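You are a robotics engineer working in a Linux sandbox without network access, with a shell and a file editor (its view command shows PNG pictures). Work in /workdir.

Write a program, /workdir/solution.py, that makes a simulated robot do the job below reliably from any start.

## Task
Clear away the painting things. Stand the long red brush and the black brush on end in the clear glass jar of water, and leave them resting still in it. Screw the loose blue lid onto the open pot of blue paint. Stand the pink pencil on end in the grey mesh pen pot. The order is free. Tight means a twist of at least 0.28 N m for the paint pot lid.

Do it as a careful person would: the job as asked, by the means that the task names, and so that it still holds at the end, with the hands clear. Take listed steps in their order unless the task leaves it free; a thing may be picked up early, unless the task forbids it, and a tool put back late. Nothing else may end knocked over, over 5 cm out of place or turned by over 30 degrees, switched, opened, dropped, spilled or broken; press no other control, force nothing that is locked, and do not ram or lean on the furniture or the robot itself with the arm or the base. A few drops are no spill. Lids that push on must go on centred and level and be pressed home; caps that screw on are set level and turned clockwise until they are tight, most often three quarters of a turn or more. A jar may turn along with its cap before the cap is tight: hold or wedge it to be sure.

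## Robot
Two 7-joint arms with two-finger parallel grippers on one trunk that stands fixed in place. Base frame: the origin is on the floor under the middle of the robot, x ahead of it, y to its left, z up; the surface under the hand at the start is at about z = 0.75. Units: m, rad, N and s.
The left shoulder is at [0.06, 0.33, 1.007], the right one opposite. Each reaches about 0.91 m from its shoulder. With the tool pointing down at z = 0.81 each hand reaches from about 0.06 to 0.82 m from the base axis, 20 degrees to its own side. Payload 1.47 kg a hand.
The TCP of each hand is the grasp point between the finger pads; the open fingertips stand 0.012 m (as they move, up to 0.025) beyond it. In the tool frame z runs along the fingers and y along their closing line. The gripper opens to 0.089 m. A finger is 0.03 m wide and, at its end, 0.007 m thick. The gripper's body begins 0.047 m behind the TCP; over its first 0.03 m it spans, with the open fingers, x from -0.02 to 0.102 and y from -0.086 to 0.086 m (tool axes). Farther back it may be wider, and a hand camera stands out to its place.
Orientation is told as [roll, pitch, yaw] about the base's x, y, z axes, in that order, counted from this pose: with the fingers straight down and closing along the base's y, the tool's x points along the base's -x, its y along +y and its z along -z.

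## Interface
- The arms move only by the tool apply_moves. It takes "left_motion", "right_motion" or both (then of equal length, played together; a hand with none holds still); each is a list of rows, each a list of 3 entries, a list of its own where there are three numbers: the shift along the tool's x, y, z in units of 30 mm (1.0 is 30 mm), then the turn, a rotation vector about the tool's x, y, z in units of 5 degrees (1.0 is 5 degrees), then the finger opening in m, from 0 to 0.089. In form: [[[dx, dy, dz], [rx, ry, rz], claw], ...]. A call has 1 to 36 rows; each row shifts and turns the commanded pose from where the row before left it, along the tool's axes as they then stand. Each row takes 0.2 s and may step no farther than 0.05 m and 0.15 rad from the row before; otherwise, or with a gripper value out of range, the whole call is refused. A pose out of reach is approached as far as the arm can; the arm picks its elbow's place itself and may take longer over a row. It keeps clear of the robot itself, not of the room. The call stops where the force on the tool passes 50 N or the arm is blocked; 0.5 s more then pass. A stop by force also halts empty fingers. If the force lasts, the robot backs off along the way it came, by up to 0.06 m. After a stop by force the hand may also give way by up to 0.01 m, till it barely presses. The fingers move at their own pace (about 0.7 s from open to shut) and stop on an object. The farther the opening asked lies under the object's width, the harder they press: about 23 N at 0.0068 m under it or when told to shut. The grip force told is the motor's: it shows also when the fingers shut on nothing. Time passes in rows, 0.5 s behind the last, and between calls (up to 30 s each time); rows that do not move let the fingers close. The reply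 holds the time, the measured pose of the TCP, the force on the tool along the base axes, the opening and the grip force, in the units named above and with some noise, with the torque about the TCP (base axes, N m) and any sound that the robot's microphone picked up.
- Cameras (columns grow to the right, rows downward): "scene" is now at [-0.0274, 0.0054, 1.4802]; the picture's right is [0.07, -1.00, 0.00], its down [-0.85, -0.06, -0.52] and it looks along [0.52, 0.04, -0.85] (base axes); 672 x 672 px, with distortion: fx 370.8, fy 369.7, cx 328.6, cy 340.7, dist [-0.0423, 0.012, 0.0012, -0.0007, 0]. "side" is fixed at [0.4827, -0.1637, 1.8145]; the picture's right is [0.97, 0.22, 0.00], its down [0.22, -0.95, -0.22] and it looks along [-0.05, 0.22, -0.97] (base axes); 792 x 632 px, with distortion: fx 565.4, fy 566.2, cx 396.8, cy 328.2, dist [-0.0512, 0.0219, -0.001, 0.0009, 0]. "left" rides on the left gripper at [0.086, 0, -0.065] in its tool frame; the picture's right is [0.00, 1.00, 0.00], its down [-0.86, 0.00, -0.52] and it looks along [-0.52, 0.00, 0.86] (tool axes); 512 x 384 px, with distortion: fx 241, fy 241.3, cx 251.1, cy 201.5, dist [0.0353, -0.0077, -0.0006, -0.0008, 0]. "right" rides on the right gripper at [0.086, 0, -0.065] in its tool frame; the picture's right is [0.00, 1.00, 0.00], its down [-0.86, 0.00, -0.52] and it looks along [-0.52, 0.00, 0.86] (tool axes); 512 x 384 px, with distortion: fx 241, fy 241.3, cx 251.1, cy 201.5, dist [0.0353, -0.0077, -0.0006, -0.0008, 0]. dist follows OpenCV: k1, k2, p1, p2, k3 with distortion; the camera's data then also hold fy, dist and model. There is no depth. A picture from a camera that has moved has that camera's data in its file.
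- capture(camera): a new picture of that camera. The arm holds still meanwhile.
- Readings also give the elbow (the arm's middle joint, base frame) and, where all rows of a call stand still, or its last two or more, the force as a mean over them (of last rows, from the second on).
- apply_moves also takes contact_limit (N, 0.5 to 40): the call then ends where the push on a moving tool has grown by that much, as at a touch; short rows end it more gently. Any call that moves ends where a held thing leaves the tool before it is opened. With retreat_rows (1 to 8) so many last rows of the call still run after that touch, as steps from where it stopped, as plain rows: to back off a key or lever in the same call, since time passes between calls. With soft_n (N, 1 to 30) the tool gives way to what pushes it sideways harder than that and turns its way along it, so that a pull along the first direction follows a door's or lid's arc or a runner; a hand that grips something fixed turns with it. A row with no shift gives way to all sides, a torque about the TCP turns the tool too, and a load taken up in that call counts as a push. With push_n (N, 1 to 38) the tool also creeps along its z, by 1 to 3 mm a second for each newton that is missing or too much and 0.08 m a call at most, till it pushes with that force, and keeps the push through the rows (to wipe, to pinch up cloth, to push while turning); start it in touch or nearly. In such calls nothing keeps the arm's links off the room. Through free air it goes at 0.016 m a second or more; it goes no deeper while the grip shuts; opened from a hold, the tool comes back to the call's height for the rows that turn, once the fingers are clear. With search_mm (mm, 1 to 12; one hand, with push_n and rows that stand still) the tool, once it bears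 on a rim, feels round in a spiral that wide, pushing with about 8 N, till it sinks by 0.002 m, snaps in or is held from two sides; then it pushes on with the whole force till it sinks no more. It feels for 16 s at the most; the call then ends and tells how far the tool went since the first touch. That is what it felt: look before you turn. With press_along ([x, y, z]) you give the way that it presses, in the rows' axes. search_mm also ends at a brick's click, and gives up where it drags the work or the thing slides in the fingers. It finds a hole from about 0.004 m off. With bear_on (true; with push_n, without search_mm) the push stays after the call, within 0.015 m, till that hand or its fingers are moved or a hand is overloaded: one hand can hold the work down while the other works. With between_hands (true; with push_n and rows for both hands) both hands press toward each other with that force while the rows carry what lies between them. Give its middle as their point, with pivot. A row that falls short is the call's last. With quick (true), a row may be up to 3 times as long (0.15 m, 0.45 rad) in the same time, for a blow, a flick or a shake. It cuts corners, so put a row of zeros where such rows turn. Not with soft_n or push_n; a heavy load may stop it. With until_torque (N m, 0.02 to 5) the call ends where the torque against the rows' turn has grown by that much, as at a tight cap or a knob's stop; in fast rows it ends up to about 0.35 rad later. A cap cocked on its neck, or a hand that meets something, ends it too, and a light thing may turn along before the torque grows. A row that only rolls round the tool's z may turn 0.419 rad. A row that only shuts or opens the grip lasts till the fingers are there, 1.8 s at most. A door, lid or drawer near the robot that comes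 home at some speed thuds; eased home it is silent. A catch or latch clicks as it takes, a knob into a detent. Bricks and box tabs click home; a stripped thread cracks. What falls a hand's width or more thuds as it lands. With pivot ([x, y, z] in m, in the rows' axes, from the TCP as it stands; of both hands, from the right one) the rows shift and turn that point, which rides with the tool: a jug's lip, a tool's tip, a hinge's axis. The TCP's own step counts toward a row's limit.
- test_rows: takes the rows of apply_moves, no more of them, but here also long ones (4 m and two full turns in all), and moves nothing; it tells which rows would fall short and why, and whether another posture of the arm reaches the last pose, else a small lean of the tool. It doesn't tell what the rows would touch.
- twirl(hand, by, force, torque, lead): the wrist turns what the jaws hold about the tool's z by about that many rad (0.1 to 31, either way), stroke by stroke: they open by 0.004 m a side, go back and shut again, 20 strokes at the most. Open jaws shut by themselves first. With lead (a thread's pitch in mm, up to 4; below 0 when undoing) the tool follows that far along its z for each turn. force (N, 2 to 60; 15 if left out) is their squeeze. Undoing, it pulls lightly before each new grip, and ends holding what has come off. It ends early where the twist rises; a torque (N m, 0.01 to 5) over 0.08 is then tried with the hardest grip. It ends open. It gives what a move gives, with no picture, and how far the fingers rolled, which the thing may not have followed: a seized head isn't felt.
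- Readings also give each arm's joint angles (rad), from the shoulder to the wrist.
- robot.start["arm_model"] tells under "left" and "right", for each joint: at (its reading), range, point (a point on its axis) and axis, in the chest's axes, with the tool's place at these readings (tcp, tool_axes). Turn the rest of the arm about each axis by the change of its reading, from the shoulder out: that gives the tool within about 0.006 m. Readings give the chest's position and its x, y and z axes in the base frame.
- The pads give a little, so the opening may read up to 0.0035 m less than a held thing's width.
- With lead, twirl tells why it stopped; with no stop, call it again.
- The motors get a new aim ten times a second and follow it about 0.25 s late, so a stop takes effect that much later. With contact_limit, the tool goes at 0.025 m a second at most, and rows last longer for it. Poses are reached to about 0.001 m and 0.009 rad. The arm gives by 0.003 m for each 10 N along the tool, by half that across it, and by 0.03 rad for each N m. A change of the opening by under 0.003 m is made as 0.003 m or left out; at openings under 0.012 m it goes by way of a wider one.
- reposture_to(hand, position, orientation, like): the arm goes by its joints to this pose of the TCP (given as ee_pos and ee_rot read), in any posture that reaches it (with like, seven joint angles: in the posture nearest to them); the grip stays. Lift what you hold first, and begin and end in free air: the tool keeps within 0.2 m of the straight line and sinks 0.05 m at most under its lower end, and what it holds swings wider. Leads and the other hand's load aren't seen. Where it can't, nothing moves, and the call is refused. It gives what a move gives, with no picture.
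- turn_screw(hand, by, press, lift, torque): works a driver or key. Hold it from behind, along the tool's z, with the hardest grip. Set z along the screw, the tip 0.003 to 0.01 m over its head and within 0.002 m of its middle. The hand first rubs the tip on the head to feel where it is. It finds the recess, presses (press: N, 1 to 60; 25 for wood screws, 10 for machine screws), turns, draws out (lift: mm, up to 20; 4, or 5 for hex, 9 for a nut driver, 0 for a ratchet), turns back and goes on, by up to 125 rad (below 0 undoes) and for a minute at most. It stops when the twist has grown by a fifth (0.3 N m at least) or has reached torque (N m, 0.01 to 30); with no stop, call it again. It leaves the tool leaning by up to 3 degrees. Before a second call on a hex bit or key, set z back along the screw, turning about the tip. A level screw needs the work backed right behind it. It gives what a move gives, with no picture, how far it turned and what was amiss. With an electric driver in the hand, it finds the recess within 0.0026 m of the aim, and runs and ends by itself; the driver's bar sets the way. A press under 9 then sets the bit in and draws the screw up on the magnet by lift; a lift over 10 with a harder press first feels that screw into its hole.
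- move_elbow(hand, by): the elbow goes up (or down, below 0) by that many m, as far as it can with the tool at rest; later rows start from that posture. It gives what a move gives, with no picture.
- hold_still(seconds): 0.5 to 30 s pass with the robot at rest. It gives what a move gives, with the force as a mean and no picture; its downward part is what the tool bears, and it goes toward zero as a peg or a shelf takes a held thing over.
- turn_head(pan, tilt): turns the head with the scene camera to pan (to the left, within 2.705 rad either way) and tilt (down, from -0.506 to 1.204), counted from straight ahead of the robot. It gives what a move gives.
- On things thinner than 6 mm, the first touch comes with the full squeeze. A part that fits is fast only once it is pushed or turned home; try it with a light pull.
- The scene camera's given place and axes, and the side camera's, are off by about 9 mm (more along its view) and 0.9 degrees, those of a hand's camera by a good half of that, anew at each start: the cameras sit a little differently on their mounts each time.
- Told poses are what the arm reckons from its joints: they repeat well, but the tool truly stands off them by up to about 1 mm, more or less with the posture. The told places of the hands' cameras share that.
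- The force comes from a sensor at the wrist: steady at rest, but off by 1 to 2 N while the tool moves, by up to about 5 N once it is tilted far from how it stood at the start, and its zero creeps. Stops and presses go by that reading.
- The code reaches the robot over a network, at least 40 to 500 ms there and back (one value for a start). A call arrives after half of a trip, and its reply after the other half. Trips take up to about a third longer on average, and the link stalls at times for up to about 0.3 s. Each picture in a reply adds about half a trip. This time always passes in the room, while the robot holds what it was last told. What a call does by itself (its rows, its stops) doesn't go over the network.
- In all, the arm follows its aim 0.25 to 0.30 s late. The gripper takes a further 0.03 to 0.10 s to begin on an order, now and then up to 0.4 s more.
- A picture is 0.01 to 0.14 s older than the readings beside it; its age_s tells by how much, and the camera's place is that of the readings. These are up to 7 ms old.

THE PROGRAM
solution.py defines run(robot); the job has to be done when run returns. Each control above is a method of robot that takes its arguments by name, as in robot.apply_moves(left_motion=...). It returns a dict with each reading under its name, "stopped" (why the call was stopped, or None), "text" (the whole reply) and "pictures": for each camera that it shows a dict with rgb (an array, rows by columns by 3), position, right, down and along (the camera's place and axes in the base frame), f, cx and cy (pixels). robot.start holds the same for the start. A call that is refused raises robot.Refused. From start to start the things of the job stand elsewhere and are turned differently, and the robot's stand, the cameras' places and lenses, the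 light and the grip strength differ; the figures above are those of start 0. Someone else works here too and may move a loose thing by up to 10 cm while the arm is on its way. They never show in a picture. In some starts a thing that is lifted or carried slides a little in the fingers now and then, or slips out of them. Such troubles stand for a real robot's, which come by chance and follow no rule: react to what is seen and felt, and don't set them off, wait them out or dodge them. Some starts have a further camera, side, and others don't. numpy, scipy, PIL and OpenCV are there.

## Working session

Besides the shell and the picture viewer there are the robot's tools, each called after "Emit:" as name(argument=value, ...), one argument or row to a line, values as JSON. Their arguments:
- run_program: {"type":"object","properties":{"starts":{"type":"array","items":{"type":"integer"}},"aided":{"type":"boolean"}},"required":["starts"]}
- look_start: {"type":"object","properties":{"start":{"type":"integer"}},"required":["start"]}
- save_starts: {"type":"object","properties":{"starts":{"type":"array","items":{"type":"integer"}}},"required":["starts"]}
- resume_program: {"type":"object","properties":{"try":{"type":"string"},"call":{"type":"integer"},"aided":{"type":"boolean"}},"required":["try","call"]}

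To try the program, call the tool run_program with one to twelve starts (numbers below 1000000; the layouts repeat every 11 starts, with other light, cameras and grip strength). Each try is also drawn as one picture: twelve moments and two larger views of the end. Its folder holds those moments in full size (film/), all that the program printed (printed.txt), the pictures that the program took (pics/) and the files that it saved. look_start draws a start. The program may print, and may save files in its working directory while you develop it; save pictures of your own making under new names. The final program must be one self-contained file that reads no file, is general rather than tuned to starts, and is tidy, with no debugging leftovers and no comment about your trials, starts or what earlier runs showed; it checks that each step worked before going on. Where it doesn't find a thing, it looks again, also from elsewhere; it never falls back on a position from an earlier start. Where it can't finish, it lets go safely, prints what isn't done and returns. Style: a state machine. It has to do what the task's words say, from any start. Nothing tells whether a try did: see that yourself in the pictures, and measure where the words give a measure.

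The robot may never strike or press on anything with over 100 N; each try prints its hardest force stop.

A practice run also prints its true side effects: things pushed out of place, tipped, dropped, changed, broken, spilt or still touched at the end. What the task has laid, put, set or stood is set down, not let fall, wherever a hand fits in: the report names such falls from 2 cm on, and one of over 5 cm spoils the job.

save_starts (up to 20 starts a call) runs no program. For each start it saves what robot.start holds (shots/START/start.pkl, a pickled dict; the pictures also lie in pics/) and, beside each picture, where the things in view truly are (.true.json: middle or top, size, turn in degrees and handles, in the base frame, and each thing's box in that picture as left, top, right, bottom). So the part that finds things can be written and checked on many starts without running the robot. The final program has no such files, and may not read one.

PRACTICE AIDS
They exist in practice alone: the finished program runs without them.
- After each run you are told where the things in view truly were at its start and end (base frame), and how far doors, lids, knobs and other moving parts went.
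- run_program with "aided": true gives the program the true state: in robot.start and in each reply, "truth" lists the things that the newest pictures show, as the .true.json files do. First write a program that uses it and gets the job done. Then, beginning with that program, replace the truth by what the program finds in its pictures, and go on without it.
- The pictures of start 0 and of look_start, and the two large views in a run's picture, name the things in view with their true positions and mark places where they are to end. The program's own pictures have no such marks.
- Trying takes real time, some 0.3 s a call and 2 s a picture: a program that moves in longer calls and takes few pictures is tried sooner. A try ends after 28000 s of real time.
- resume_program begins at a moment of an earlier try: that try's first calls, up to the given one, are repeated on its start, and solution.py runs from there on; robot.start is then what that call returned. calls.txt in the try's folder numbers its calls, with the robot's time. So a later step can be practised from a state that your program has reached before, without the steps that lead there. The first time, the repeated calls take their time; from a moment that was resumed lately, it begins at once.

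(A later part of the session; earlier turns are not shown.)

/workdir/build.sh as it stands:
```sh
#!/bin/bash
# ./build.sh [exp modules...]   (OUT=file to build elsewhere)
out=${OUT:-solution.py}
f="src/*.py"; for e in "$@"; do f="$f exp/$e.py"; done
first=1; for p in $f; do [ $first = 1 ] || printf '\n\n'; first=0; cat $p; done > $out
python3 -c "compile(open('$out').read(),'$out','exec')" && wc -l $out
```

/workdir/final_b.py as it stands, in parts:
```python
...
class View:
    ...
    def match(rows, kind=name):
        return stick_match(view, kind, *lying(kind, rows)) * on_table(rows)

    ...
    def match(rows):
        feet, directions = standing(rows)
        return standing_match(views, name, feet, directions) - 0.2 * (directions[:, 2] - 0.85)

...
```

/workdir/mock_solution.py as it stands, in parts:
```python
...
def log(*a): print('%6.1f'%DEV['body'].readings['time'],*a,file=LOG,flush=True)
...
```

```bash
cd /workdir && ./build.sh >/dev/null; grep -nE 'TAKE_STICK|feel|  z 7|touch|plan reach_for|!!' runs/029_start81/log.txt | cut -c1-220 | head -120
```

```text
26:  63.3    plan reach_for left n 48 rank 0 cost 0.35 route 0.00 [5.4978 0.     0.    ]
35:  84.7           feel from 827.60 to 818.10 goal 810.04 stopped in row 12 (left hand): the force on the tool changed by as much as was asked; the commanded pose now lies on the row's line, as far along as the tool got
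36:  88.5        touch sank 9.5 calls 5 F [-0.5 -0.4  3.6] at [-5.7  2.9]
51: 164.7 TAKE_STICK pencil call 114 cpu 14
52: 170.6    plan reach_for right n 4 rank 0 cost 0.89 route 0.00 [0.132 0.    0.    0.   ]
55: 176.7           z 788.30 aim 788.59 F [0.  0.2 0.2] T [-0.02 -0.01  0.  ] q [-0.093  0.813  0.48   1.475 -0.421  0.953 -2.7  ]
56: 179.6           feel from 788.30 to 777.60 goal 768.59 stopped in row 11 (right hand): the force on the tool changed by as much as was asked; the commanded pose now lies on the row's line, as far along as the tool go
57: 180.8           z 777.60 aim 777.00 F [0.1 0.2 2.1] T [ 0.01 -0.05  0.01] q [-0.084  0.831  0.471  1.477 -0.435  0.937 -2.697]
58: 180.8        touch sank 10.2 calls 3 F [0.1 0.2 2.1] at [21.1 15.8]
59: 180.8 !! Setback('the fingers do not reach the table beside the pencil')
69: 212.4 TAKE_STICK pencil call 138 cpu 22
70: 222.5    plan reach_for right n 4 rank 0 cost 1.15 route 0.01 [0.132 0.    0.    0.   ]
73: 228.2           z 788.30 aim 788.59 F [0.1 0.  0. ] T [-0.01  0.    0.  ] q [ 0.136  0.763  0.178  1.478 -0.155  0.916 -2.822]
74: 231.0           feel from 788.30 to 778.00 goal 768.59 stopped in row 11 (right hand): the force on the tool changed by as much as was asked; the commanded pose now lies on the row's line, as far along as the tool go
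75: 232.2           z 778.10 aim 777.40 F [-0.8  0.2  2.4] T [ 0.   -0.02  0.02] q [ 0.136  0.784  0.178  1.475 -0.161  0.897 -2.82 ]
76: 232.2        touch sank 11.0 calls 3 F [-0.8  0.2  2.4] at [8.3 4.2]
77: 232.2 !! Setback('the fingers do not reach the table beside the pencil')
87: 264.7 TAKE_STICK pencil call 161 cpu 29
88: 276.4    plan reach_for right n 4 rank 0 cost 1.05 route 0.05 [0.132 0.    0.    0.   ]
91: 282.9           z 789.20 aim 788.59 F [0.1 0.2 0.3] T [-0.03  0.01  0.  ] q [-0.084  0.81   0.469  1.473 -0.414  0.96  -2.7  ]
92: 285.9           feel from 789.20 to 777.60 goal 768.59 stopped in row 12 (right hand): the force on the tool changed by as much as was asked; the commanded pose now lies on the row's line, as far along as the tool go
93: 287.3           z 777.50 aim 777.00 F [ 1.3 -0.1  2.2] T [ 0.03 -0.03 -0.02] q [-0.082  0.829  0.464  1.478 -0.424  0.935 -2.704]
94: 287.3        touch sank 11.7 calls 3 F [ 1.3 -0.1  2.2] at [21.1 31.6]
102: 309.1           feel from 1005.60 to 896.50 goal 896.76 None [ 0.4 -0.3  0.6]
103: 311.3           feel from 896.50 to 885.80 goal 874.76 stopped in row 8 (right hand): the force on the tool changed by as much as was asked; the commanded pose now lies on the row's line, as far along as the tool go
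113: 322.3 TAKE_STICK black brush call 193 cpu 34
114: 332.2    plan reach_for right n 6 rank 0 cost 0.55 route 0.00 [0.116 0.    0.    0.   ]
117: 337.9           z 788.50 aim 788.59 F [0.2 0.2 0.5] T [-0.03  0.03  0.  ] q [ 0.298  0.567 -0.321  1.836  0.237  0.778  2.398]
118: 340.7           feel from 788.50 to 778.00 goal 768.59 stopped in row 10 (right hand): the force on the tool changed by as much as was asked; the commanded pose now lies on the row's line, as far along as the tool g
119: 342.0           z 778.20 aim 777.40 F [-0.6 -0.9  3. ] T [-0.12 -0.03 -0.03] q [ 0.29   0.585 -0.311  1.843  0.253  0.754  2.386]
120: 342.0        touch sank 9.9 calls 3 F [-0.6 -0.9  3. ] at [ 24. -36.]
121: 342.0 !! Setback('the fingers do not reach the table beside the black brush')
131: 372.5 TAKE_STICK black brush call 217 cpu 41
132: 381.9    plan reach_for right n 6 rank 0 cost 0.49 route 0.05 [0.116 0.    0.    0.   ]
135: 387.4           z 788.60 aim 788.59 F [0.1 0.1 0.3] T [-0.02  0.01  0.  ] q [ 0.312  0.565 -0.335  1.845  0.258  0.773  2.377]
136: 390.1           feel from 788.60 to 778.10 goal 768.59 stopped in row 10 (right hand): the force on the tool changed by as much as was asked; the commanded pose now lies on the row's line, as far along as the tool g
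137: 391.4           z 778.00 aim 777.50 F [-0.3 -1.3  2.7] T [-0.05 -0.05 -0.03] q [ 0.311  0.586 -0.33   1.847  0.267  0.749  2.375]
138: 391.4        touch sank 10.6 calls 3 F [-0.3 -1.3  2.7] at [ 25.  -12.5]
139: 391.4 !! Setback('the fingers do not reach the table beside the black brush')
149: 423.1 TAKE_STICK black brush call 240 cpu 48
150: 436.0    plan reach_for right n 6 rank 0 cost 0.96 route 0.43 [0.124 0.    0.    0.   ]
153: 441.6           z 788.80 aim 788.59 F [0.1 0.2 0.4] T [-0.02  0.02  0.  ] q [ 0.216  0.534 -0.236  1.873  0.173  0.756  2.429]
154: 444.3           feel from 788.80 to 778.00 goal 768.59 stopped in row 11 (right hand): the force on the tool changed by as much as was asked; the commanded pose now lies on the row's line, as far along as the tool g
155: 445.6           z 778.00 aim 777.40 F [-0.4 -1.2  2.8] T [-0.07 -0.07 -0.03] q [ 0.215  0.557 -0.232  1.874  0.18   0.731  2.428]
156: 445.6        touch sank 10.8 calls 3 F [-0.4 -1.2  2.8] at [ 37.5 -20.8]
157: 445.6 !! Setback('the fingers do not reach the table beside the black brush')
167: 476.2 TAKE_STICK red brush call 263 cpu 56
168: 486.9    plan reach_for left n 5 rank 0 cost 0.82 route 0.00 [0.126 0.    0.    0.   ]
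171: 492.2           z 788.70 aim 788.59 F [0.  0.7 0.1] T [-0.09  0.01  0.  ] q [-0.726  0.984  1.206  1.866 -1.052  1.11  -2.477]
172: 495.5           feel from 788.70 to 775.30 goal 768.59 stopped in row 13 (left hand): the force on the tool changed by as much as was asked; the commanded pose now lies on the row's line, as far along as the tool go
173: 496.8           z 775.30 aim 774.70 F [0.3 0.8 2.9] T [-0.07  0.03 -0.01] q [-0.71   1.     1.178  1.864 -1.072  1.087 -2.461]
174: 496.8        touch sank 13.0 calls 3 F [0.3 0.8 2.9] at [-7.1  7.1]
175: 498.3 !! Setback('the fingers did not close on the red brush where they should')
185: 526.7 TAKE_STICK red brush call 287 cpu 63
186: 534.8    plan reach_for right n 6 rank 0 cost 0.87 route 0.21 [0.126 0.    0.    0.   ]
189: 541.4           z 788.70 aim 788.59 F [-0.1  0.5  0.6] T [-0.06 -0.01  0.  ] q [ 0.75   0.887  0.058  1.244 -0.052  1.014 -1.972]
190: 544.2           feel from 788.70 to 778.50 goal 768.59 stopped in row 11 (right hand): the force on the tool changed by as much as was asked; the commanded pose now lies on the row's line, as far along as the tool g
191: 545.5           z 778.50 aim 777.90 F [-0.1  0.3  2.7] T [-0.08 -0.05  0.  ] q [ 0.749  0.902  0.059  1.248 -0.058  0.993 -1.977]
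192: 545.5        touch sank 10.7 calls 3 F [-0.1  0.3  2.7] at [19.  -9.5]
193: 545.5 !! Setback('the fingers do not reach the table beside the red brush')
203: 577.6 TAKE_STICK red brush call 310 cpu 70
204: 587.0    plan reach_for right n 6 rank 0 cost 1.24 route 0.54 [0.126 0.    0.    0.   ]
207: 593.2           z 788.40 aim 788.59 F [-0.2  0.7  0.7] T [-0.1  -0.03  0.  ] q [ 0.747  0.887  0.065  1.248 -0.061  1.011 -1.972]
208: 596.0           feel from 788.40 to 778.30 goal 768.59 stopped in row 11 (right hand): the force on the tool changed by as much as was asked; the commanded pose now lies on the row's line, as far along as the tool g
209: 597.2           z 778.20 aim 777.70 F [0.8 0.1 2.6] T [-0.05 -0.09 -0.01] q [ 0.747  0.901  0.065  1.253 -0.065  0.988 -1.969]
210: 597.2        touch sank 11.0 calls 3 F [0.8 0.1 2.6] at [31.6 26.3]
211: 597.2 !! Setback('the fingers do not reach the table beside the red brush')
221: 634.0 TAKE_STICK black brush call 333 cpu 77
222: 643.6    plan reach_for right n 6 rank 0 cost 0.72 route 0.31 [0.116 0.    0.    0.   ]
225: 649.1           z 788.60 aim 788.59 F [-0.3  0.5  0.9] T [-0.08 -0.04  0.  ] q [ 0.243  0.557 -0.26   1.841  0.197  0.771  2.421]
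226: 652.0           feel from 788.60 to 778.20 goal 768.59 stopped in row 11 (right hand): the force on the tool changed by as much as was asked; the commanded pose now lies on the row's line, as far along as the tool g
227: 653.5           z 778.10 aim 777.60 F [-0.4  0.7  1.6] T [-0.12 -0.03 -0.01] q [ 0.215  0.569 -0.225  1.854  0.18   0.735  2.436]
228: 654.7           z 778.00 aim 777.00 F [-0.2  0.6  3.2] T [-0.11 -0.07 -0.01] q [ 0.215  0.567 -0.225  1.855  0.18   0.733  2.436]
229: 654.7        touch sank 11.1 calls 4 F [-0.2  0.6  3.2] at [ 13. -13.]
230: 654.7 !! Setback('the fingers do not reach the table beside the black brush')
240: 686.8 TAKE_STICK black brush call 357 cpu 85
241: 696.2    plan reach_for right n 6 rank 0 cost 0.71 route 0.35 [0.124 0.    0.    0.   ]
244: 702.5           z 788.50 aim 788.59 F [0.  0.4 1. ] T [-0.07 -0.01  0.  ] q [ 0.028  0.52  -0.03   1.878  0.024  0.744  2.525]
245: 705.3           feel from 788.50 to 778.10 goal 768.59 stopped in row 11 (right hand): the force on the tool changed by as much as was asked; the commanded pose now lies on the row's line, as far along as the tool g
246: 706.6           z 778.00 aim 777.50 F [-0.6  0.4  3.4] T [-0.08 -0.05  0.  ] q [ 0.031  0.543 -0.033  1.88   0.028  0.719  2.532]
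247: 706.6        touch sank 10.6 calls 3 F [-0.6  0.4  3.4] at [16.7 -4.2]
248: 706.6 !! Setback('the fingers do not reach the table beside the black brush')
258: 740.8 TAKE_STICK black brush call 380 cpu 92
259: 752.0    plan reach_for right n 6 rank 0 cost 0.93 route 0.45 [0.11 0.   0.   0.  ]
262: 757.4           z 788.70 aim 788.59 F [-0.2  0.2  1.4] T [-0.03 -0.03  0.  ] q [ 0.031  0.55  -0.016  1.829  0.01   0.761  2.548]
263: 760.2           feel from 788.70 to 777.90 goal 768.59 stopped in row 11 (right hand): the force on the tool changed by as much as was asked; the commanded pose now lies on the row's line, as far along as the tool g
264: 761.5           z 777.80 aim 777.30 F [1.  0.3 3.5] T [-0.09 -0.11 -0.01] q [ 0.031  0.569 -0.016  1.836  0.012  0.733  2.539]
265: 761.5        touch sank 11.0 calls 3 F [1.  0.3 3.5] at [ 38.1 -28.6]
266: 761.5 !! Setback('the fingers do not reach the table beside the black brush')
276: 792.1 TAKE_STICK red brush call 403 cpu 99
277: 802.2    plan reach_for right n 6 rank 0 cost 1.16 route 0.47 [0.138 0.    0.    0.   ]
280: 808.6           z 789.00 aim 788.59 F [0.1 0.4 1.5] T [-0.07  0.01  0.  ] q [ 0.78   0.864  0.037  1.283 -0.033  0.997 -1.962]
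281: 811.6           feel from 789.00 to 778.40 goal 768.59 stopped in row 11 (right hand): the force on the tool changed by as much as was asked; the commanded pose now lies on the row's line, as far along as the tool g
282: 812.9           z 778.40 aim 777.80 F [-0.8  0.1  3.8] T [-0.05 -0.08 -0.01] q [ 0.778  0.881  0.04   1.285 -0.038  0.976 -1.967]
283: 812.9        touch sank 10.5 calls 3 F [-0.8  0.1  3.8] at [39.1  8.7]
284: 812.9 !! Setback('the fingers do not reach the table beside the red brush')
294: 852.8 TAKE_STICK red brush call 426 cpu 107
295: 861.9    plan reach_for right n 6 rank 0 cost 0.80 route 0.17 [0.126 0.    0.    0.   ]
298: 867.6           z 788.60 aim 788.59 F [-0.1  0.3  1.7] T [-0.05  0.    0.  ] q [ 0.89   0.892 -0.154  1.244  0.14   1.016 -2.066]
299: 870.3           feel from 788.60 to 778.40 goal 768.59 stopped in row 11 (right hand): the force on the tool changed by as much as was asked; the commanded pose now lies on the row's line, as far along as the tool g
300: 871.6           z 778.30 aim 777.80 F [0.7 0.6 3.4] T [-0.01 -0.1   0.  ] q [ 0.887  0.902 -0.148  1.255  0.136  0.991 -2.073]
301: 871.6        touch sank 9.7 calls 3 F [0.7 0.6 3.4] at [58.8 23.5]
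302: 871.6 !! Setback('the fingers do not reach the table beside the red brush')
312: 909.2 TAKE_STICK red brush call 449 cpu 116
313: 924.2    plan reach_for left n 5 rank 0 cost 1.30 route 0.61 [0.126  0.     0.2094 0.    ]
316: 929.8           z 787.80 aim 788.59 F [0.  0.5 0.3] T [-0.06  0.02  0.  ] q [-0.613  0.745  1.082  2.039 -0.866  0.908 -2.532]
317: 933.1           feel from 787.80 to 775.30 goal 768.59 stopped in row 13 (left hand): the force on the tool changed by as much as was asked; the commanded pose now lies on the row's line, as far along as the tool go
318: 934.4           z 775.40 aim 774.70 F [-1.6  1.2  2.7] T [-0.11  0.04 -0.02] q [-0.59   0.768  1.051  2.033 -0.89   0.89  -2.522]
319: 934.4        touch sank 12.6 calls 3 F [-1.6  1.2  2.7] at [ -8.3 -20.8]
329: 959.6           feel from 986.70 to 888.40 goal 888.16 None [-0.3  0.5  0. ]
330: 961.9           feel from 888.40 to 877.80 goal 866.16 stopped in row 8 (left hand): the force on the tool changed by as much as was asked; the commanded pose now lies on the row's line, as far along as the tool got
340: 972.8 TAKE_STICK black brush call 486 cpu 120
341: 983.6    plan reach_for right n 6 rank 0 cost 0.73 route 0.14 [0.116 0.    0.    0.   ]
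344: 989.1           z 788.80 aim 788.59 F [-0.2  0.2  1.6] T [-0.03 -0.03  0.01] q [ 0.342  0.572 -0.37   1.841  0.281  0.778  2.367]
345: 991.9           feel from 788.80 to 778.20 goal 768.59 stopped in row 11 (right hand): the force on the tool changed by as much as was asked; the commanded pose now lies on the row's line, as far along as the tool g
346: 993.2           z 778.30 aim 777.60 F [-0.1  1.5  3.6] T [ 0.   -0.09  0.02] q [ 0.337  0.593 -0.363  1.845  0.295  0.754  2.363]
347: 993.2        touch sank 10.4 calls 3 F [-0.1  1.5  3.6] at [30. 15.]
348: 993.2 !! Setback('the fingers do not reach the table beside the black brush')
358:1026.6 TAKE_STICK black brush call 510 cpu 127
359:1038.6    plan reach_for right n 6 rank 0 cost 0.64 route 0.16 [0.116 0.    0.    0.   ]
```

```bash
cd /workdir && python3 - <<'EOF'
import glob,re,collections
import numpy as np
rows=[]
for f in sorted(glob.glob('runs/02[2-5]_start*/log.txt')):
    st=None; arm=None; out=collections.defaultdict(list)
    for l in open(f):
        m=re.match(r'\s*[\d.]+ ([A-Z_]+) ',l)
        if m: st=m.group(1)
        m=re.search(r'plan reach_for (\w+)',l)
        if m: arm=m.group(1)
        m=re.search(r'touch sank ([\d.]+)',l)
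        if m and st in('TAKE_STICK','SHIFT_STICK'): out[arm].append(14-float(m.group(1)))
    rows.append((f,out))
al=[]
for f,o in rows:
    for a,v in o.items(): al.append(np.mean(v))
    print(f[5:-8],{a:np.round(v,1).tolist() for a,v in o.items()}) if any(abs(x)>2.0 for v in o.values() for x in v) else None
print(len(al),np.mean(al),np.std(al),np.sort(np.round(al,1)))
EOF
```

```text
023_start57 {'right': [2.2, 0.7], 'left': [0.0]}
023_start65 {'right': [0.9, -0.1, 2.9], 'left': [0.6, 1.1]}
024_start6011 {'right': [0.9, 0.9], 'left': [1.6, 2.3]}
64 0.744140625 0.45166714638922667 [-0.2 -0.1  0.   0.   0.   0.1  0.2  0.2  0.2  0.3  0.3  0.3  0.3  0.4
  0.4  0.4  0.4  0.4  0.4  0.4  0.5  0.5  0.5  0.5  0.5  0.6  0.6  0.6
  0.6  0.7  0.7  0.7  0.8  0.8  0.8  0.8  0.9  0.9  0.9  0.9  0.9  0.9
  1.   1.   1.   1.   1.   1.   1.   1.   1.1  1.1  1.2  1.2  1.2  1.3
  1.3  1.4  1.4  1.4  1.4  1.5  1.6  2. ]
```

```bash
cd /workdir && cat src/75_lid.py src/70_handling.py
```

```text
# ------------------------------------------------------------------------------ the lid

LID = ROUNDS["lid"]
POTS = ("open pot", "closed pot")
LID_OPENING, POT_OPENING, ASKEW_LID_OPENING = 0.062, 0.07, 0.076
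SQUEEZE = 0.018
LID_IN_HAND = 0.0115
LID_TOP_ON_RIM = 0.062
LID_TOP_SEATED = 0.060
LID_TOP_SCREWED = 0.054
POT_WEIGHT = 1.0
LID_LEANS = [Lean(rad(up), rad(down)) for up, down in ((0, 0), (-12, 0), (12, 0), (-12, -12), (12, 12))]
MOST_TURN = rad(450)
TIGHT_AIM, TIGHT_ENOUGH, TIGHT_AT_LEAST = 0.45, 0.39, 0.33
Sweep = namedtuple("Sweep", "heading turn")
Stroke = namedtuple("Stroke", "heading first last")


def grasp_from_above(xy, height, angle, lean, width):
    """The pose with the fingertips down at that height, when they have closed to the width."""
    R = tool_axes(-UP, heading(angle)) @ rotation([0, lean, 0])
    return Pose(at_height(xy, height + FINGER_HALF_WIDTH * abs(math.sin(lean))), R).backed(fingertip(width))


class LidWork(Handling):
    """Puts the lid on the paint pot and screws it tight."""

    @staticmethod
    def _grip_round(arm, name, way, opening):
        """Comes in through the poses, the last stretch slowly, and closes on the lid or the pot."""
        width = 2 * ROUNDS[name].radius
        arm.set_fingers(opening)
        arm.go(*way[:-1])
        if arm.move(way[-1], step=0.005, contact_limit=4):
            if arm.pose.gap(way[-1])[0] > 0.006:
                raise Setback(f"the fingers do not get round the {name}")
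            arm.go(arm.aim.backed(0.003))
        if abs(arm.set_fingers(width - SQUEEZE) - width) > 0.004:
            raise Setback(f"the fingers did not close on the {name}")

    def _taking_routes(self):
        """Down onto the lid on the table. The hand leans only for a longer reach."""
        routes = []
        for angle, lean in itertools.product(around(15), LID_LEANS):
            raised, grasp = (grasp_from_above(self.scene.rounds["lid"], 0.0009, angle, by, 0.047) for by in lean)
            way = [raised.shifted(0.1 * UP), grasp.shifted(0.03 * UP), grasp]
            cost = self.scene.tightness(hand_balls(LID_OPENING), way, 0.003, 0.02, ("table", "lid"))
            routes.append(Route(cost + 4 * abs(lean.up) + 20 * abs(lean.down), way, (angle, *lean)))
        return routes

    def _seating_routes(self, pot, opening=LID_OPENING):
        """Down onto the pot, turned so that the wrist has room for a long turn of the lid."""
        place, routes = at_height(pot, LID_TOP_SCREWED + LID_IN_HAND), []
        for angle, turn in itertools.product(around(10), np.radians([200, 100, 40])):
            seated = Pose(place, tool_axes(-UP, heading(angle)))
            way = [seated.shifted(0.085 * UP)] + [seated.turned(-part * UP, place) for part in np.linspace(0, turn, 5)]
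            cost = self.scene.tightness(hand_balls(opening), way, 0.003, 0.015, POTS)
            routes.append(Route(cost - turn, way, Sweep(angle, turn)))
        return routes

    def seaters(self, pot):
        """The arms that can set the lid onto the pot, if it stands there."""
        routes = self._seating_routes(pot)
        return [arm for arm in self.body.arms.values() if self.planner.plans(arm, routes)]

    def take(self, preferred):
        """Picks the lid up, with a preferred arm if one gets at it. Returns the arm and whether the lid is upturned."""
        for arms in (preferred, None):
            arm, route = self.reach_for("lid", self._taking_routes, arms)
            if arm:
                break
        else:
            raise Setback("no hand gets at the lid")
        top = at_height(self.scene.rounds["lid"], LID.height)
        upturned = is_hollow(self.eyes.take(arm), top)
        self._grip_round(arm, "lid", route.poses, LID_OPENING)
        self._note_lid(arm, arm.pose.local(top))
        del self.scene.rounds["lid"]
        arm.go(*route.poses[1::-1])
        return arm, upturned

    def _handover_route(self, giver, place, roll):
        """The giver holds the lid out sideways. The detail is the routes on which the other hand can take it."""
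        R = tool_axes((0, -giver.side, 0), UP) @ rotation([0, 0, roll])
        give = Pose(place - R @ (giver.load.place + (0, 0, LID.height)), R)
        takes = []
        for side in (-1, 1):
            take = Pose(place, tool_axes(-R[:, 2], side * R[:, 1])).backed(LID_IN_HAND)
            way = [take.backed(0.1), take.backed(0.03), take]
            takes.append(Route(self.scene.tightness(hand_balls(WIDE_OPEN), way, 0.02, 0.06), way, None))
        way = [give, give.backed(0.1)]
        cost = self.scene.tightness(giver.shape(), way, 0.02, 0.06) + min(take.cost for take in takes)
        return Route(cost + 6 * (place[2] - TABLE) + abs(place[1]), way, takes)

    def turn_over(self, giver):
        """Hands the upturned lid to the other hand, which takes it from the opposite side. Returns that arm."""
        taker = self.body.other(giver)
        self.planner.park(taker)
        routes = [self._handover_route(giver, at_height((x, y), height), roll) for x, y, height, roll
                  in itertools.product((0.5, 0.58), (-0.1, 0.0, 0.1), (0.17, 0.24, 0.31), around(90, 45))]
        giving = self.planner.begin(self.planner.plans(giver, routes), "hold the lid out").route
        taking = self.planner.begin(self.planner.plans(taker, giving.detail, tries=40), "take the lid over").route
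        if not giver.holds():
            raise Setback("the lid has slipped out of the fingers")
        self._grip_round(taker, "lid", taking.poses, LID_OPENING)
        self._note_lid(taker, np.array([0.0, 0.0, LID_IN_HAND]))
        giver.release(LID_OPENING)
        giver.go(giving.poses[1])
        giver.set_fingers(WIDE_OPEN)
        self.planner.park(giver)
        return taker

    def hover_over_lid_on_pot(self):
        """Returns the arm that has gone over the closed pot and its way down, or None for both."""
        return self.reach_for("closed pot",
                              lambda: self._seating_routes(self.scene.rounds["closed pot"], ASKEW_LID_OPENING))

    def grip_on_pot(self, arm, route):
        """Closes on the lid where it lies on the pot."""
        top = at_height(self.scene.rounds["closed pot"], LID_TOP_SCREWED + 0.003)
        grasp = Pose(at_height(top, LID_TOP_SCREWED + LID_IN_HAND), route.poses[1].R)
        self._grip_round(arm, "lid", [grasp.shifted(0.04 * UP), grasp], ASKEW_LID_OPENING)
        self._note_lid(arm, arm.pose.local(top))

    def take_off(self, arm, route):
        """Lifts a lid that lies askew off the pot and lays it on the table."""
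        unloaded = arm.weight()
        self.grip_on_pot(arm, route)
        arm.go(arm.aim.shifted(0.012 * UP), step=0.004)
        if arm.weight() - unloaded > 0.6 * POT_WEIGHT:
            arm.feel(arm.aim.shifted(-0.02 * UP))
            arm.release(ASKEW_LID_OPENING)
            raise Setback("the pot comes along with the lid")
        self.scene.rounds["open pot"] = self.scene.rounds.pop("closed pot")
        arm.go(route.poses[0])
        self.lay_down(arm)

    @staticmethod
    def _note_lid(arm, top):
        arm.load = Load("lid", top, np.column_stack([ring(top + (0, 0, 0.006), 0.018, 12), np.full(12, 0.006)]))

    def _see_held_lid(self, arm, view):
        """The middle of the lid's top in the base frame, if the lid still lies well in the fingers."""
        disc = fit_lid(view, arm.pose.world(arm.load.place), LID_IN_FINGERS) if arm.holds() else None
        if disc is None:
            raise Setback("the lid is not seen to lie level in the fingers")
        top = arm.pose.local(disc.centre)
        self._note_lid(arm, top)
        if disc.tilt > rad(4) or abs(top[0]) > 0.008 or abs(top[2] - LID_IN_HAND) > 0.006:
            raise Setback("the lid has slid in the fingers")
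        return disc.centre

    def seat(self, arm):
        """Sets the lid level onto the pot's neck. Returns the route, which tells how far the wrist may turn."""
        route, nudge, misses = self._plan_over_pot(arm), np.zeros(3), 0
        for _ in range(10):
            hover, view = route.poses[0], self.eyes.take(arm)
            top = self._see_held_lid(arm, view)
            self.eyes.locate(view, "open pot")
            over_rim = at_height(self.scene.rounds["open pot"], LID_TOP_ON_RIM + 0.005)
            if np.linalg.norm((over_rim - top)[:2]) > 0.015:
                route = self._plan_over_pot(arm)
                continue
            arm.settle(Pose(arm.pose.p + over_rim + nudge - top, hover.R))
            bearing = arm.touch_down(0.018, force=3.0)
            if bearing is not None:
                if self._is_seated(arm):
                    return route
                # A lid that is off centre bears on the rim with the side to which it has to go.
                nudge += 0.0011 * unit((bearing - arm.pose.R @ arm.load.place) * (1, 1, 0))
                misses += 1
                if misses > 3:
                    arm.move(arm.aim, arm.aim, arm.aim, push_n=8, search_mm=4)
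                    if self._is_seated(arm):
                        return route
            arm.go(Pose(at_height(arm.pose.p, hover.p[2] - TABLE), hover.R))
        raise Setback("the lid does not go onto the pot")

    def _plan_over_pot(self, arm):
        plans = self.planner.plans(arm, self._seating_routes(self.scene.rounds["open pot"]))
        return self.planner.begin(plans, "get the lid over the pot").route

    def _is_seated(self, arm):
        if not arm.holds():
            raise Setback("the lid has slipped out of the fingers")
        reckoned = arm.pose.world(arm.load.place)
        disc = fit_lid(self.eyes.take(arm), reckoned, LID_IN_FINGERS_ON_POT)
        if disc and disc.tilt > rad(8):
            raise Setback("the lid has tilted in the fingers")
        height = max(reckoned[2], disc.centre[2] if disc else TABLE) - TABLE
        return LID_TOP_SCREWED - 0.002 < height < LID_TOP_SEATED

    def start_thread(self, arm, route):
        """Turns the lid most of the way down, pressing so that the table holds the pot back."""
        axis, start = arm.pose.world(arm.load.place), arm.aim
        turning = [start.turned(-part * UP, axis) for part in np.linspace(0, route.detail.turn, 26)]
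        arm.move(*[start] * 4, *turning, turn=0.15, push_n=12)
        self.scene.rounds.pop("open pot", None)
        self.scene.rounds["closed pot"] = arm.pose.world(arm.load.place)[:2]
        arm.release(LID_OPENING)
        arm.go(arm.aim.shifted(0.06 * UP))
        arm.set_fingers(WIDE_OPEN)
        if not self.sits_right(arm):
            # The lamp's glare may wash out the lid's rim, so it is looked at from another side too.
            arm.go(arm.aim.turned(min(route.detail.turn, rad(60)) * UP, axis))
            self._check_lid(arm, LID_TOP_SEATED)

    def sits_right(self, arm, highest=LID_TOP_SEATED):
        """Whether the lid is seen level, the right way up and no higher on the pot than it should be."""
        view, top = self.eyes.take(arm), at_height(self.scene.rounds["closed pot"], LID_TOP_SCREWED)
        disc = fit_lid(view, top, FACES["closed pot"])
        if disc is None or disc.tilt > rad(3) or is_hollow(view, disc.centre):
            return False
        self.scene.rounds["closed pot"] = disc.centre[:2]
        return LID_TOP_SCREWED - 0.004 < disc.centre[2] - TABLE < highest

    def _check_lid(self, arm, highest):
        if not self.sits_right(arm, highest):
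            raise Setback("the lid does not sit right on the pot")

    def _holding_route(self, pot, angle):
        """The hand that holds the pot comes in low along the heading, its camera on top."""
        u, pitch = heading(angle), rad(25)
        low, past = 0.003 + FINGER_HALF_WIDTH * math.cos(pitch), 0.010 - FINGER_HALF_WIDTH * math.sin(pitch)
        hold = Pose(at_height(pot, low) + past * u, tool_axes(math.cos(pitch) * u - math.sin(pitch) * UP, UP))
        hold = hold.backed(fingertip(0.052))
        before = hold.shifted(0.03 * UP - 0.06 * u)
        way = [before.shifted(0.12 * UP), before, hold]
        return Route(self.scene.tightness(hand_balls(POT_OPENING), way, 0.004, 0.02, ("table", *POTS)), way, angle)

    def _turning_route(self, pot, stroke):
        """The hand that turns the lid leans away from the other one and swings round the pot's axis."""
        u, lean, axis = heading(stroke.heading), rad(22), at_height(pot, 0.044)
        grip = Pose(axis, tool_axes(-math.sin(lean) * u - math.cos(lean) * UP, u)).backed(fingertip(0.047))
        first, last = grip.turned(stroke.first * UP, axis), grip.turned(stroke.last * UP, axis)
        way = [first.backed(0.1).shifted(0.04 * u), first.backed(0.03), first, last, last.backed(0.09)]
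        cost = self.scene.tightness(hand_balls(LID_OPENING), way, 0.004, 0.02, POTS)
        return Route(cost - 2 * (stroke.first - stroke.last), way, stroke)

    def _tightening_plans(self, pot):
        """Pairs of plans, for the holding arm and the turning arm, the best first."""
        holding = [self._holding_route(pot, angle) for angle in around(10)]
        turning = [self._turning_route(pot, Stroke(route.detail, rad(first), rad(last)))
                   for route in holding if route.cost < math.inf for first, last in ((17, -17), (17, -1), (1, -17))]
        pairs = []
        for holder in self.body.arms.values():
            turner = self.body.other(holder)
            holds = {plan.route.detail: plan for plan in self.planner.plans(holder, holding, tries=24)}
            wanted = [route for route in turning if route.detail.heading in holds]
            for turn in self.planner.plans(turner, wanted, most=120, tries=20):
                hold = holds[turn.route.detail.heading]
                links = self.planner.arm_balls(turner, turn.postures)[:, :LINK_BALLS].reshape(-1, 4)
                gap = gap_between(self.planner.arm_balls(holder, hold.postures), links).min()
                if gap > 0.03:
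                    pairs.append((hold.cost + turn.cost + squeeze(gap, 0.08), hold, turn))
        return [pair[1:] for pair in sorted(pairs, key=lambda pair: pair[0])]

    @property
    def pot_name(self):
        return "closed pot" if "closed pot" in self.scene.rounds else "open pot"

    def _pot_passes(self, place):
        """Whether the pot can go straight to the place and stand there."""
        start, radius = self.scene.rounds[self.pot_name], ROUNDS[self.pot_name].radius
        path = np.array(ball_chain(at_height(start, 0.01), at_height(place, 0.01), radius, 10))
        return self.scene.clearance(path[1:], ("table", *POTS)) > 0.005

    def roomy_place(self):
        """The nearest place to which the pot can go straight and where the hands get at it."""
        pot, radius = self.scene.rounds[self.pot_name], ROUNDS[self.pot_name].radius
        for distance in (0.03, 0.06, 0.09, 0.12, 0.16):
            found = []
            for place in ring(at_height(pot, 0.0), distance, 12):
                if (self._pot_passes(place) and self.scene.clutter_gap(np.append(place, radius)[None]) > 0
                        and self.seaters(place)):
                    found += [(hold.cost + turn.cost, *place[:2]) for hold, turn in self._tightening_plans(place)[:1]]
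            if found:
                return np.array(min(found)[1:])
        raise Setback("there is no room for the hands at the paint pot")

    def move_pot(self, place):
        """Takes the pot by its body and moves it, level and barely off the table, to the place."""
        name = self.pot_name

        def routes():
            found = []
            for angle, lean in itertools.product(around(15), np.radians([0, -20, 20])):
                start = grasp_from_above(self.scene.rounds[name], 0.019, angle, lean, 0.052)
                end = grasp_from_above(place, 0.019, angle, lean, 0.052)
                way = [start.shifted(0.12 * UP), start.shifted(0.06 * UP), start, end, end.shifted(0.1 * UP)]
                cost = self.scene.tightness(hand_balls(POT_OPENING), way, 0.003, 0.02, ("table", name))
                found.append(Route(cost + abs(lean) if self._pot_passes(place) else math.inf, way, (angle, lean)))
            return found

        arm, route = self.reach_for(name, routes)
        if arm is None:
            raise Setback("no hand gets at the paint pot")
        end, away = route.poses[3:]
        self._grip_round(arm, name, route.poses[:3], POT_OPENING)
        arm.go(arm.aim.shifted(0.004 * UP), end.shifted(0.004 * UP), step=0.006)
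        arm.feel(end.shifted(-0.01 * UP))
        self.scene.rounds[name] = place
        arm.release(POT_OPENING)
        arm.go(away)
        arm.set_fingers(WIDE_OPEN)
        self.eyes.locate(self.eyes.take(arm), name)

    def tighten(self):
        """Holds the pot with one hand and turns the lid with the other. Returns the twist, or None without room."""
        planned = self.scene.rounds["closed pot"]
        for hold, turn in self._tightening_plans(planned)[:5]:
            holder, turner = hold.arm, turn.arm
            self.planner.park(holder)
            if (self.planner.travel(turn) and turner.reaches(*turn.route.poses[1:])
                    and self.planner.travel(hold) and holder.reaches(*hold.route.poses[1:])):
                break
        else:
            return None
        turner.set_fingers(LID_OPENING)
        holder.set_fingers(POT_OPENING)
        self.eyes.locate(self.eyes.take(turner), "closed pot")
        pot = self.scene.rounds["closed pot"]
        holding, turning = self._holding_route(pot, hold.route.detail), self._turning_route(pot, turn.route.detail)
        if np.linalg.norm(pot - planned) > 0.015 or holding.cost + turning.cost == math.inf:
            raise Setback("the paint pot has been moved")
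        holder.go(*holding.poses[:2])
        holder.go(holding.poses[2], step=0.01, contact_limit=4)
        if abs(holder.set_fingers(0.035) - 0.051) > 0.004:
            raise Setback("the fingers did not close on the paint pot")
        self.eyes.locate(self.eyes.take(turner), "closed pot")
        turning = self._turning_route(self.scene.rounds["closed pot"], turning.detail)
        twist = self._turn_till_tight(holder, turner, turning)
        turner.go(turner.aim.backed(0.09))
        holder.set_fingers(POT_OPENING)
        holder.go(*holding.poses[1::-1])
        for arm in (holder, turner):
            arm.set_fingers(WIDE_OPEN)
        self._check_lid(turner, LID_TOP_SCREWED + 0.003)
        return twist

    def _turn_till_tight(self, holder, turner, route):
        near, first = route.poses[1:3]
        axis, stroke = at_height(self.scene.rounds["closed pot"], 0.0), route.detail.first - route.detail.last

        def twist_now():
            return (turner.wrench_about(axis) - holder.wrench_about(axis))[1, 2] / 2

        turner.go(near)
        before = 0.0
        for _ in range(int(MOST_TURN / stroke)):
            if not holder.holds():
                raise Setback("the paint pot has slipped out of the fingers")
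            turner.go(first, step=0.01, contact_limit=6)
            unloaded = twist_now()
            if abs(turner.set_fingers(2 * LID.radius - SQUEEZE) - 2 * LID.radius) > 0.003:
                raise Setback("the fingers did not close on the lid")
            turned = twist = most = 0.0
            while turned < stroke and twist < TIGHT_AIM:
                turned = min(stroke, turned + rad(6 if twist < 0.2 else 3))
                turner.go(first.turned(-turned * UP, axis))
                twist = twist_now() - unloaded
                most = max(most, twist)
            turner.set_fingers(LID_OPENING)
            if most > (TIGHT_AT_LEAST if before > TIGHT_AT_LEAST else TIGHT_ENOUGH):
                return max(most, before)
            before = most
            turner.go(turner.aim.backed(0.015), first.backed(0.015))
        raise Setback("the lid turns on and on without getting tight")
# ----------------------------------------------------------------------------- handling

HOVER = 0.125
# How far a hand leans where it hovers over a thing and where it grasps it.
Lean = namedtuple("Lean", "up down")


class Handling:
    """What the work on the lid and the work on the sticks have in common."""

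    def __init__(self, body, scene, planner, eyes):
        self.body, self.scene, self.planner, self.eyes = body, scene, planner, eyes

    def reach_for(self, name, routes, arms=None):
        """Hovers over the thing with one of the arms and looks, anew if it has moved. Returns the arm and its way."""
        for _ in range(4):
            choice = routes()
            plans = [self.planner.plans(arm, choice) for arm in arms or self.body.arms.values()]
            if not any(plans):
                return None, None
            plans = min(filter(None, plans), key=lambda found: found[0].cost)
            arm = plans[0].arm
            self.planner.park(self.body.other(arm))
            plan = self.planner.begin(plans, f"reach the {name}")
            self.eyes.locate(self.eyes.take(arm), name)
            for route in routes():
                distance, angle = route.poses[-1].gap(plan.route.poses[-1])
                if route.detail == plan.route.detail and route.cost < math.inf and distance < 0.02 and angle < 0.2:
                    return arm, route
        raise Setback(f"the {name} does not stay in one place")

    def lay_down(self, arm):
        """Lays what the hand holds on a free stretch of the table, if it can be in reach of both arms."""
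        load, far_shoulder = arm.load, self.body.other(arm).kinematics.shoulder
        height = (load.balls[:, 2] + load.balls[:, 3]).max()
        spots = [(x, y) for x in np.arange(0.47, 0.68, 0.03) for y in np.arange(-0.42, 0.43, 0.03)]
        routes = []
        for angle in around(30):
            R = tool_axes(-UP, heading(angle))
            places = np.array([at_height(spot, height) for spot in spots])
            thing, hand = place_balls(load.balls, places, R), place_balls(arm.shape(), places, R)
            gap = self.scene.clearance(hand, ("table",))
            cost = (squeeze(gap, 0.04) + squeeze(self.scene.clearance(thing, ("table",)), 0.08)
                    + 4 * np.linalg.norm(places - arm.pose.p, axis=1) + 0.3 * arm.pose.gap(Pose(places, R))[1]
                    + 8 * np.maximum(0.0, np.linalg.norm((places - far_shoulder)[:, :2], axis=1) - 0.68))
            free = (gap > 0.015) & (self.scene.clutter_gap(thing) > 0.012) & (thing[..., 0].min(axis=1) > NEAR_EDGE)
            routes += [Route(cost[i], [Pose(places[i] + HOVER * UP, R), Pose(places[i], R)], None)
                       for i in np.flatnonzero(free)]
        hover, down = self.planner.begin(self.planner.plans(arm, routes), f"lay the {load.name} down").route.poses
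        self.eyes.refresh(self.eyes.take(arm))
        if self.scene.tightness(arm.shape(), [hover, down], 0.004, 0.004, ("table",)) == math.inf:
            raise Setback("the free place is taken")
        if not arm.feel(down.shifted(-0.03 * UP), step=0.005):
            raise Setback(f"the {load.name} does not meet the table")
        arm.release(arm.opening + 0.014)
        arm.go(hover)
        arm.set_fingers(WIDE_OPEN)

    def let_go(self, arm):
        """As a last resort, lowers what the hand holds where it is and opens only once it is borne."""
        start = arm.pose
        if arm.feel(Pose(at_height(start.p, 0.0), start.R), step=0.005):
            arm.release(arm.opening + 0.014)
            arm.move(start)

    def withdraw(self, arm):
        """Takes a hand up to free air, backwards first if that is the freer way."""
        start = arm.pose
        rise = max(0.0, TABLE + 0.22 - start.p[2]) * UP
        if arm.load is None:
            arm.set_fingers(max(arm.claw, arm.opening + 0.012 * arm.holds()))
            ways = [[start.backed(by), start.backed(by).shifted(rise)] for by in (0.0, 0.04, 0.08)]
        else:
            ways = [[start.shifted(rise + 0.04 * UP * (abs(start.R[2, 2]) < 0.9))]]

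        def room(way):
            path = subdivide([start] + way, 0.01, 0.1)
            balls = place_balls(arm.shape(), np.array([a.p for a in path]), start.R)
            gaps = np.minimum(self.scene.clearance(balls), gap_between(balls, self.body.other(arm).balls()))
            return np.minimum(gaps - 0.01, 0.0).sum() + 10 * min(gaps[-1] - 0.03, 0.0)

        way = max(ways, key=room)
        if start.gap(way[-1])[0] > 0.001:
            arm.move(*way, step=0.01, contact_limit=10)
        if arm.load is None:
            arm.set_fingers(WIDE_OPEN)
```

```bash
cd /workdir && sed -n 1,60p runs/029_start81/log.txt | cut -c1-200; sed -n 94,112p runs/029_start81/log.txt | cut -c1-200
```

```text
   0.0 CALIBRATE None call 0 cpu 0
   6.2    view 0 left look_down call 3
   9.4    plan calibrate left n 36 rank 0 cost 0.24 route 0.00 [0.5522 0.0922 0.905 ]
  10.4    view 1 left calibrate call 7
  12.7    view 2 left calibrate call 9
  15.0    view 3 left calibrate call 11
  17.2    view 4 left calibrate call 13
  19.6    view 5 left calibrate call 15
  19.6        fit_mount [-4.5  3.2  0.8] [-0.4  -0.13  0.15]
  24.7    view 6 right look_down call 18
  26.9    plan calibrate right n 37 rank 0 cost 0.84 route 0.63 [0.5141 0.0721 0.9149]
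  27.9    view 7 right calibrate call 22
  30.1    view 8 right calibrate call 24
  32.5    view 9 right calibrate call 26
  34.8    view 10 right calibrate call 28
  37.1    view 11 right calibrate call 30
  37.1        fit_mount [ 1.  -2.1  7.9] [-0.53  0.26  0.13]
  37.1 SURVEY None call 30 cpu 2
  42.0    view 12 left look_down call 33
  43.9    view 13 left look_down call 35
  49.1    view 14 right look_down call 38
  51.6    view 15 right look_down call 40
  51.6    scene jar [ 0.508 -0.05 ] pen pot [ 0.503 -0.209] open pot [0.682 0.032] lid [0.552 0.1  ] | pencil [ 0.729 -0.16 ] black brush [ 0.643 -0.31 ] red brush [0.596 0.184]
  51.6 CHOOSE None call 40 cpu 8
  51.6 TAKE_LID lid call 40 cpu 8
  63.3    plan reach_for left n 48 rank 0 cost 0.35 route 0.00 [5.4978 0.     0.    ]
  63.3    view 16 left reach_for call 44
  63.3        refresh lid True lid [-0.6  0.5]
  63.3    view 17 left take call 45
  72.5 SEAT_LID lid call 50 cpu 10
  75.0    plan _plan_over_pot left n 29 rank 0 cost -2.60 route -3.49 [0.3491 3.4907]
  75.0    view 18 left seat call 53
  75.0        fit_lid z 139.2 tilt 1.2 from guess [0.5 0.5 0.8] err [0.6 1.  0.2] lid-pot true [2. 0.]
  75.0        refresh open pot True open pot [-0.7 -0. ]
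  84.7           feel from 827.60 to 818.10 goal 810.04 stopped in row 12 (left hand): the force on the tool changed by as much as was asked; the commanded pose now lies on the row's line, as far alon
  88.5        touch sank 9.5 calls 5 F [-0.5 -0.4  3.6] at [-5.7  2.9]
  88.5    view 19 left _is_seated call 63
  88.5        fit_lid z 56.2 tilt 0.6 from guess [-2.1 -0.9 -1.1] err [-1.1  0.7 -0.8] lid-pot true [0. 0.]
  88.5 START_THREAD lid call 63 cpu 11
 100.5    view 20 left sits_right call 69
 100.5        fit_lid z 54.5 tilt 1.0 from guess [2.  1.1 0.5] err [1.3 0.9 0.5] lid-pot true [0. 0.]
 100.5 TIGHTEN lid call 69 cpu 12
 116.0    view 21 left tighten call 76
 116.0        refresh closed pot True closed pot [ 0.5 -1.7]
 123.4    view 22 left tighten call 80
 123.4        refresh closed pot True closed pot [-0.4 -0.5]
 157.5        twist 19 turner [-0.01  0.04  0.05  0.04  0.06  0.13  0.21 -0.01  0.29  0.36  0.4   0.47] holder [ 0.08  0.03  0.04  0.06  0.05 -0.01 -0.14  0.1  -0.19 -0.25 -0.33 -0.39]
 164.7    view 23 left sits_right call 114
 164.7        fit_lid z 53.2 tilt 0.8 from guess [-0.7  0.1 -0.8] err [ 1.8 -1.2 -0.8] lid-pot true [0. 0.]
 164.7 CHOOSE lid call 114 cpu 14
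 164.7 TAKE_STICK pencil call 114 cpu 14
 170.6    plan reach_for right n 4 rank 0 cost 0.89 route 0.00 [0.132 0.    0.    0.   ]
 170.6    view 24 right reach_for call 118
 170.6        refresh pencil True pencil [-1.   0.8  0. ]
 176.7           z 788.30 aim 788.59 F [0.  0.2 0.2] T [-0.02 -0.01  0.  ] q [-0.093  0.813  0.48   1.475 -0.421  0.953 -2.7  ]
 179.6           feel from 788.30 to 777.60 goal 768.59 stopped in row 11 (right hand): the force on the tool changed by as much as was asked; the commanded pose now lies on the row's line, as far alo
 180.8           z 777.60 aim 777.00 F [0.1 0.2 2.1] T [ 0.01 -0.05  0.01] q [-0.084  0.831  0.471  1.477 -0.435  0.937 -2.697]
 180.8        touch sank 10.2 calls 3 F [0.1 0.2 2.1] at [21.1 15.8]
 180.8 !! Setback('the fingers do not reach the table beside the pencil')
 180.8 RECOVER pencil call 123 cpu 15
 287.3        touch sank 11.7 calls 3 F [ 1.3 -0.1  2.2] at [21.1 31.6]
 288.5    view 35 right _pick call 171
 290.2 STAND_STICK pencil call 172 cpu 30
 295.6    plan stand right n 113 rank 0 cost 0.94 route 0.64 [1.7453 0.     0.    ]
 301.5    plan look_across left n 25 rank 0 cost 2.13 route 1.75 [ 0.3724 -0.1561  0.96  ]
 301.5    view 36 left look_across call 178
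 301.5        find_held 0.59 foot-guess [-2.2  0.  -0.5] err [-0.3  2.   1.7]
 301.5        refresh pen pot True pen pot [-0.7 -2.3]
 309.1           feel from 1005.60 to 896.50 goal 896.76 None [ 0.4 -0.3  0.6]
 311.3           feel from 896.50 to 885.80 goal 874.76 stopped in row 8 (right hand): the force on the tool changed by as much as was asked; the commanded pose now lies on the row's line, as far alon
 311.3    view 37 left _insert call 183
 317.3 CHECK_STICK pencil call 187 cpu 33
 319.4    view 38 left check call 189
 319.4    view 39 right check call 190
 319.4        find_standing 1.52 [0.63, 0.89] err [3.1 1.5 0.6]
 322.3    view 40 left check call 192
 322.3    view 41 right check call 193
 322.3        find_standing 1.51 [0.62, 0.89] err [3.1 1.3 0.7]
 322.3 CHOOSE pencil call 193 cpu 34
```

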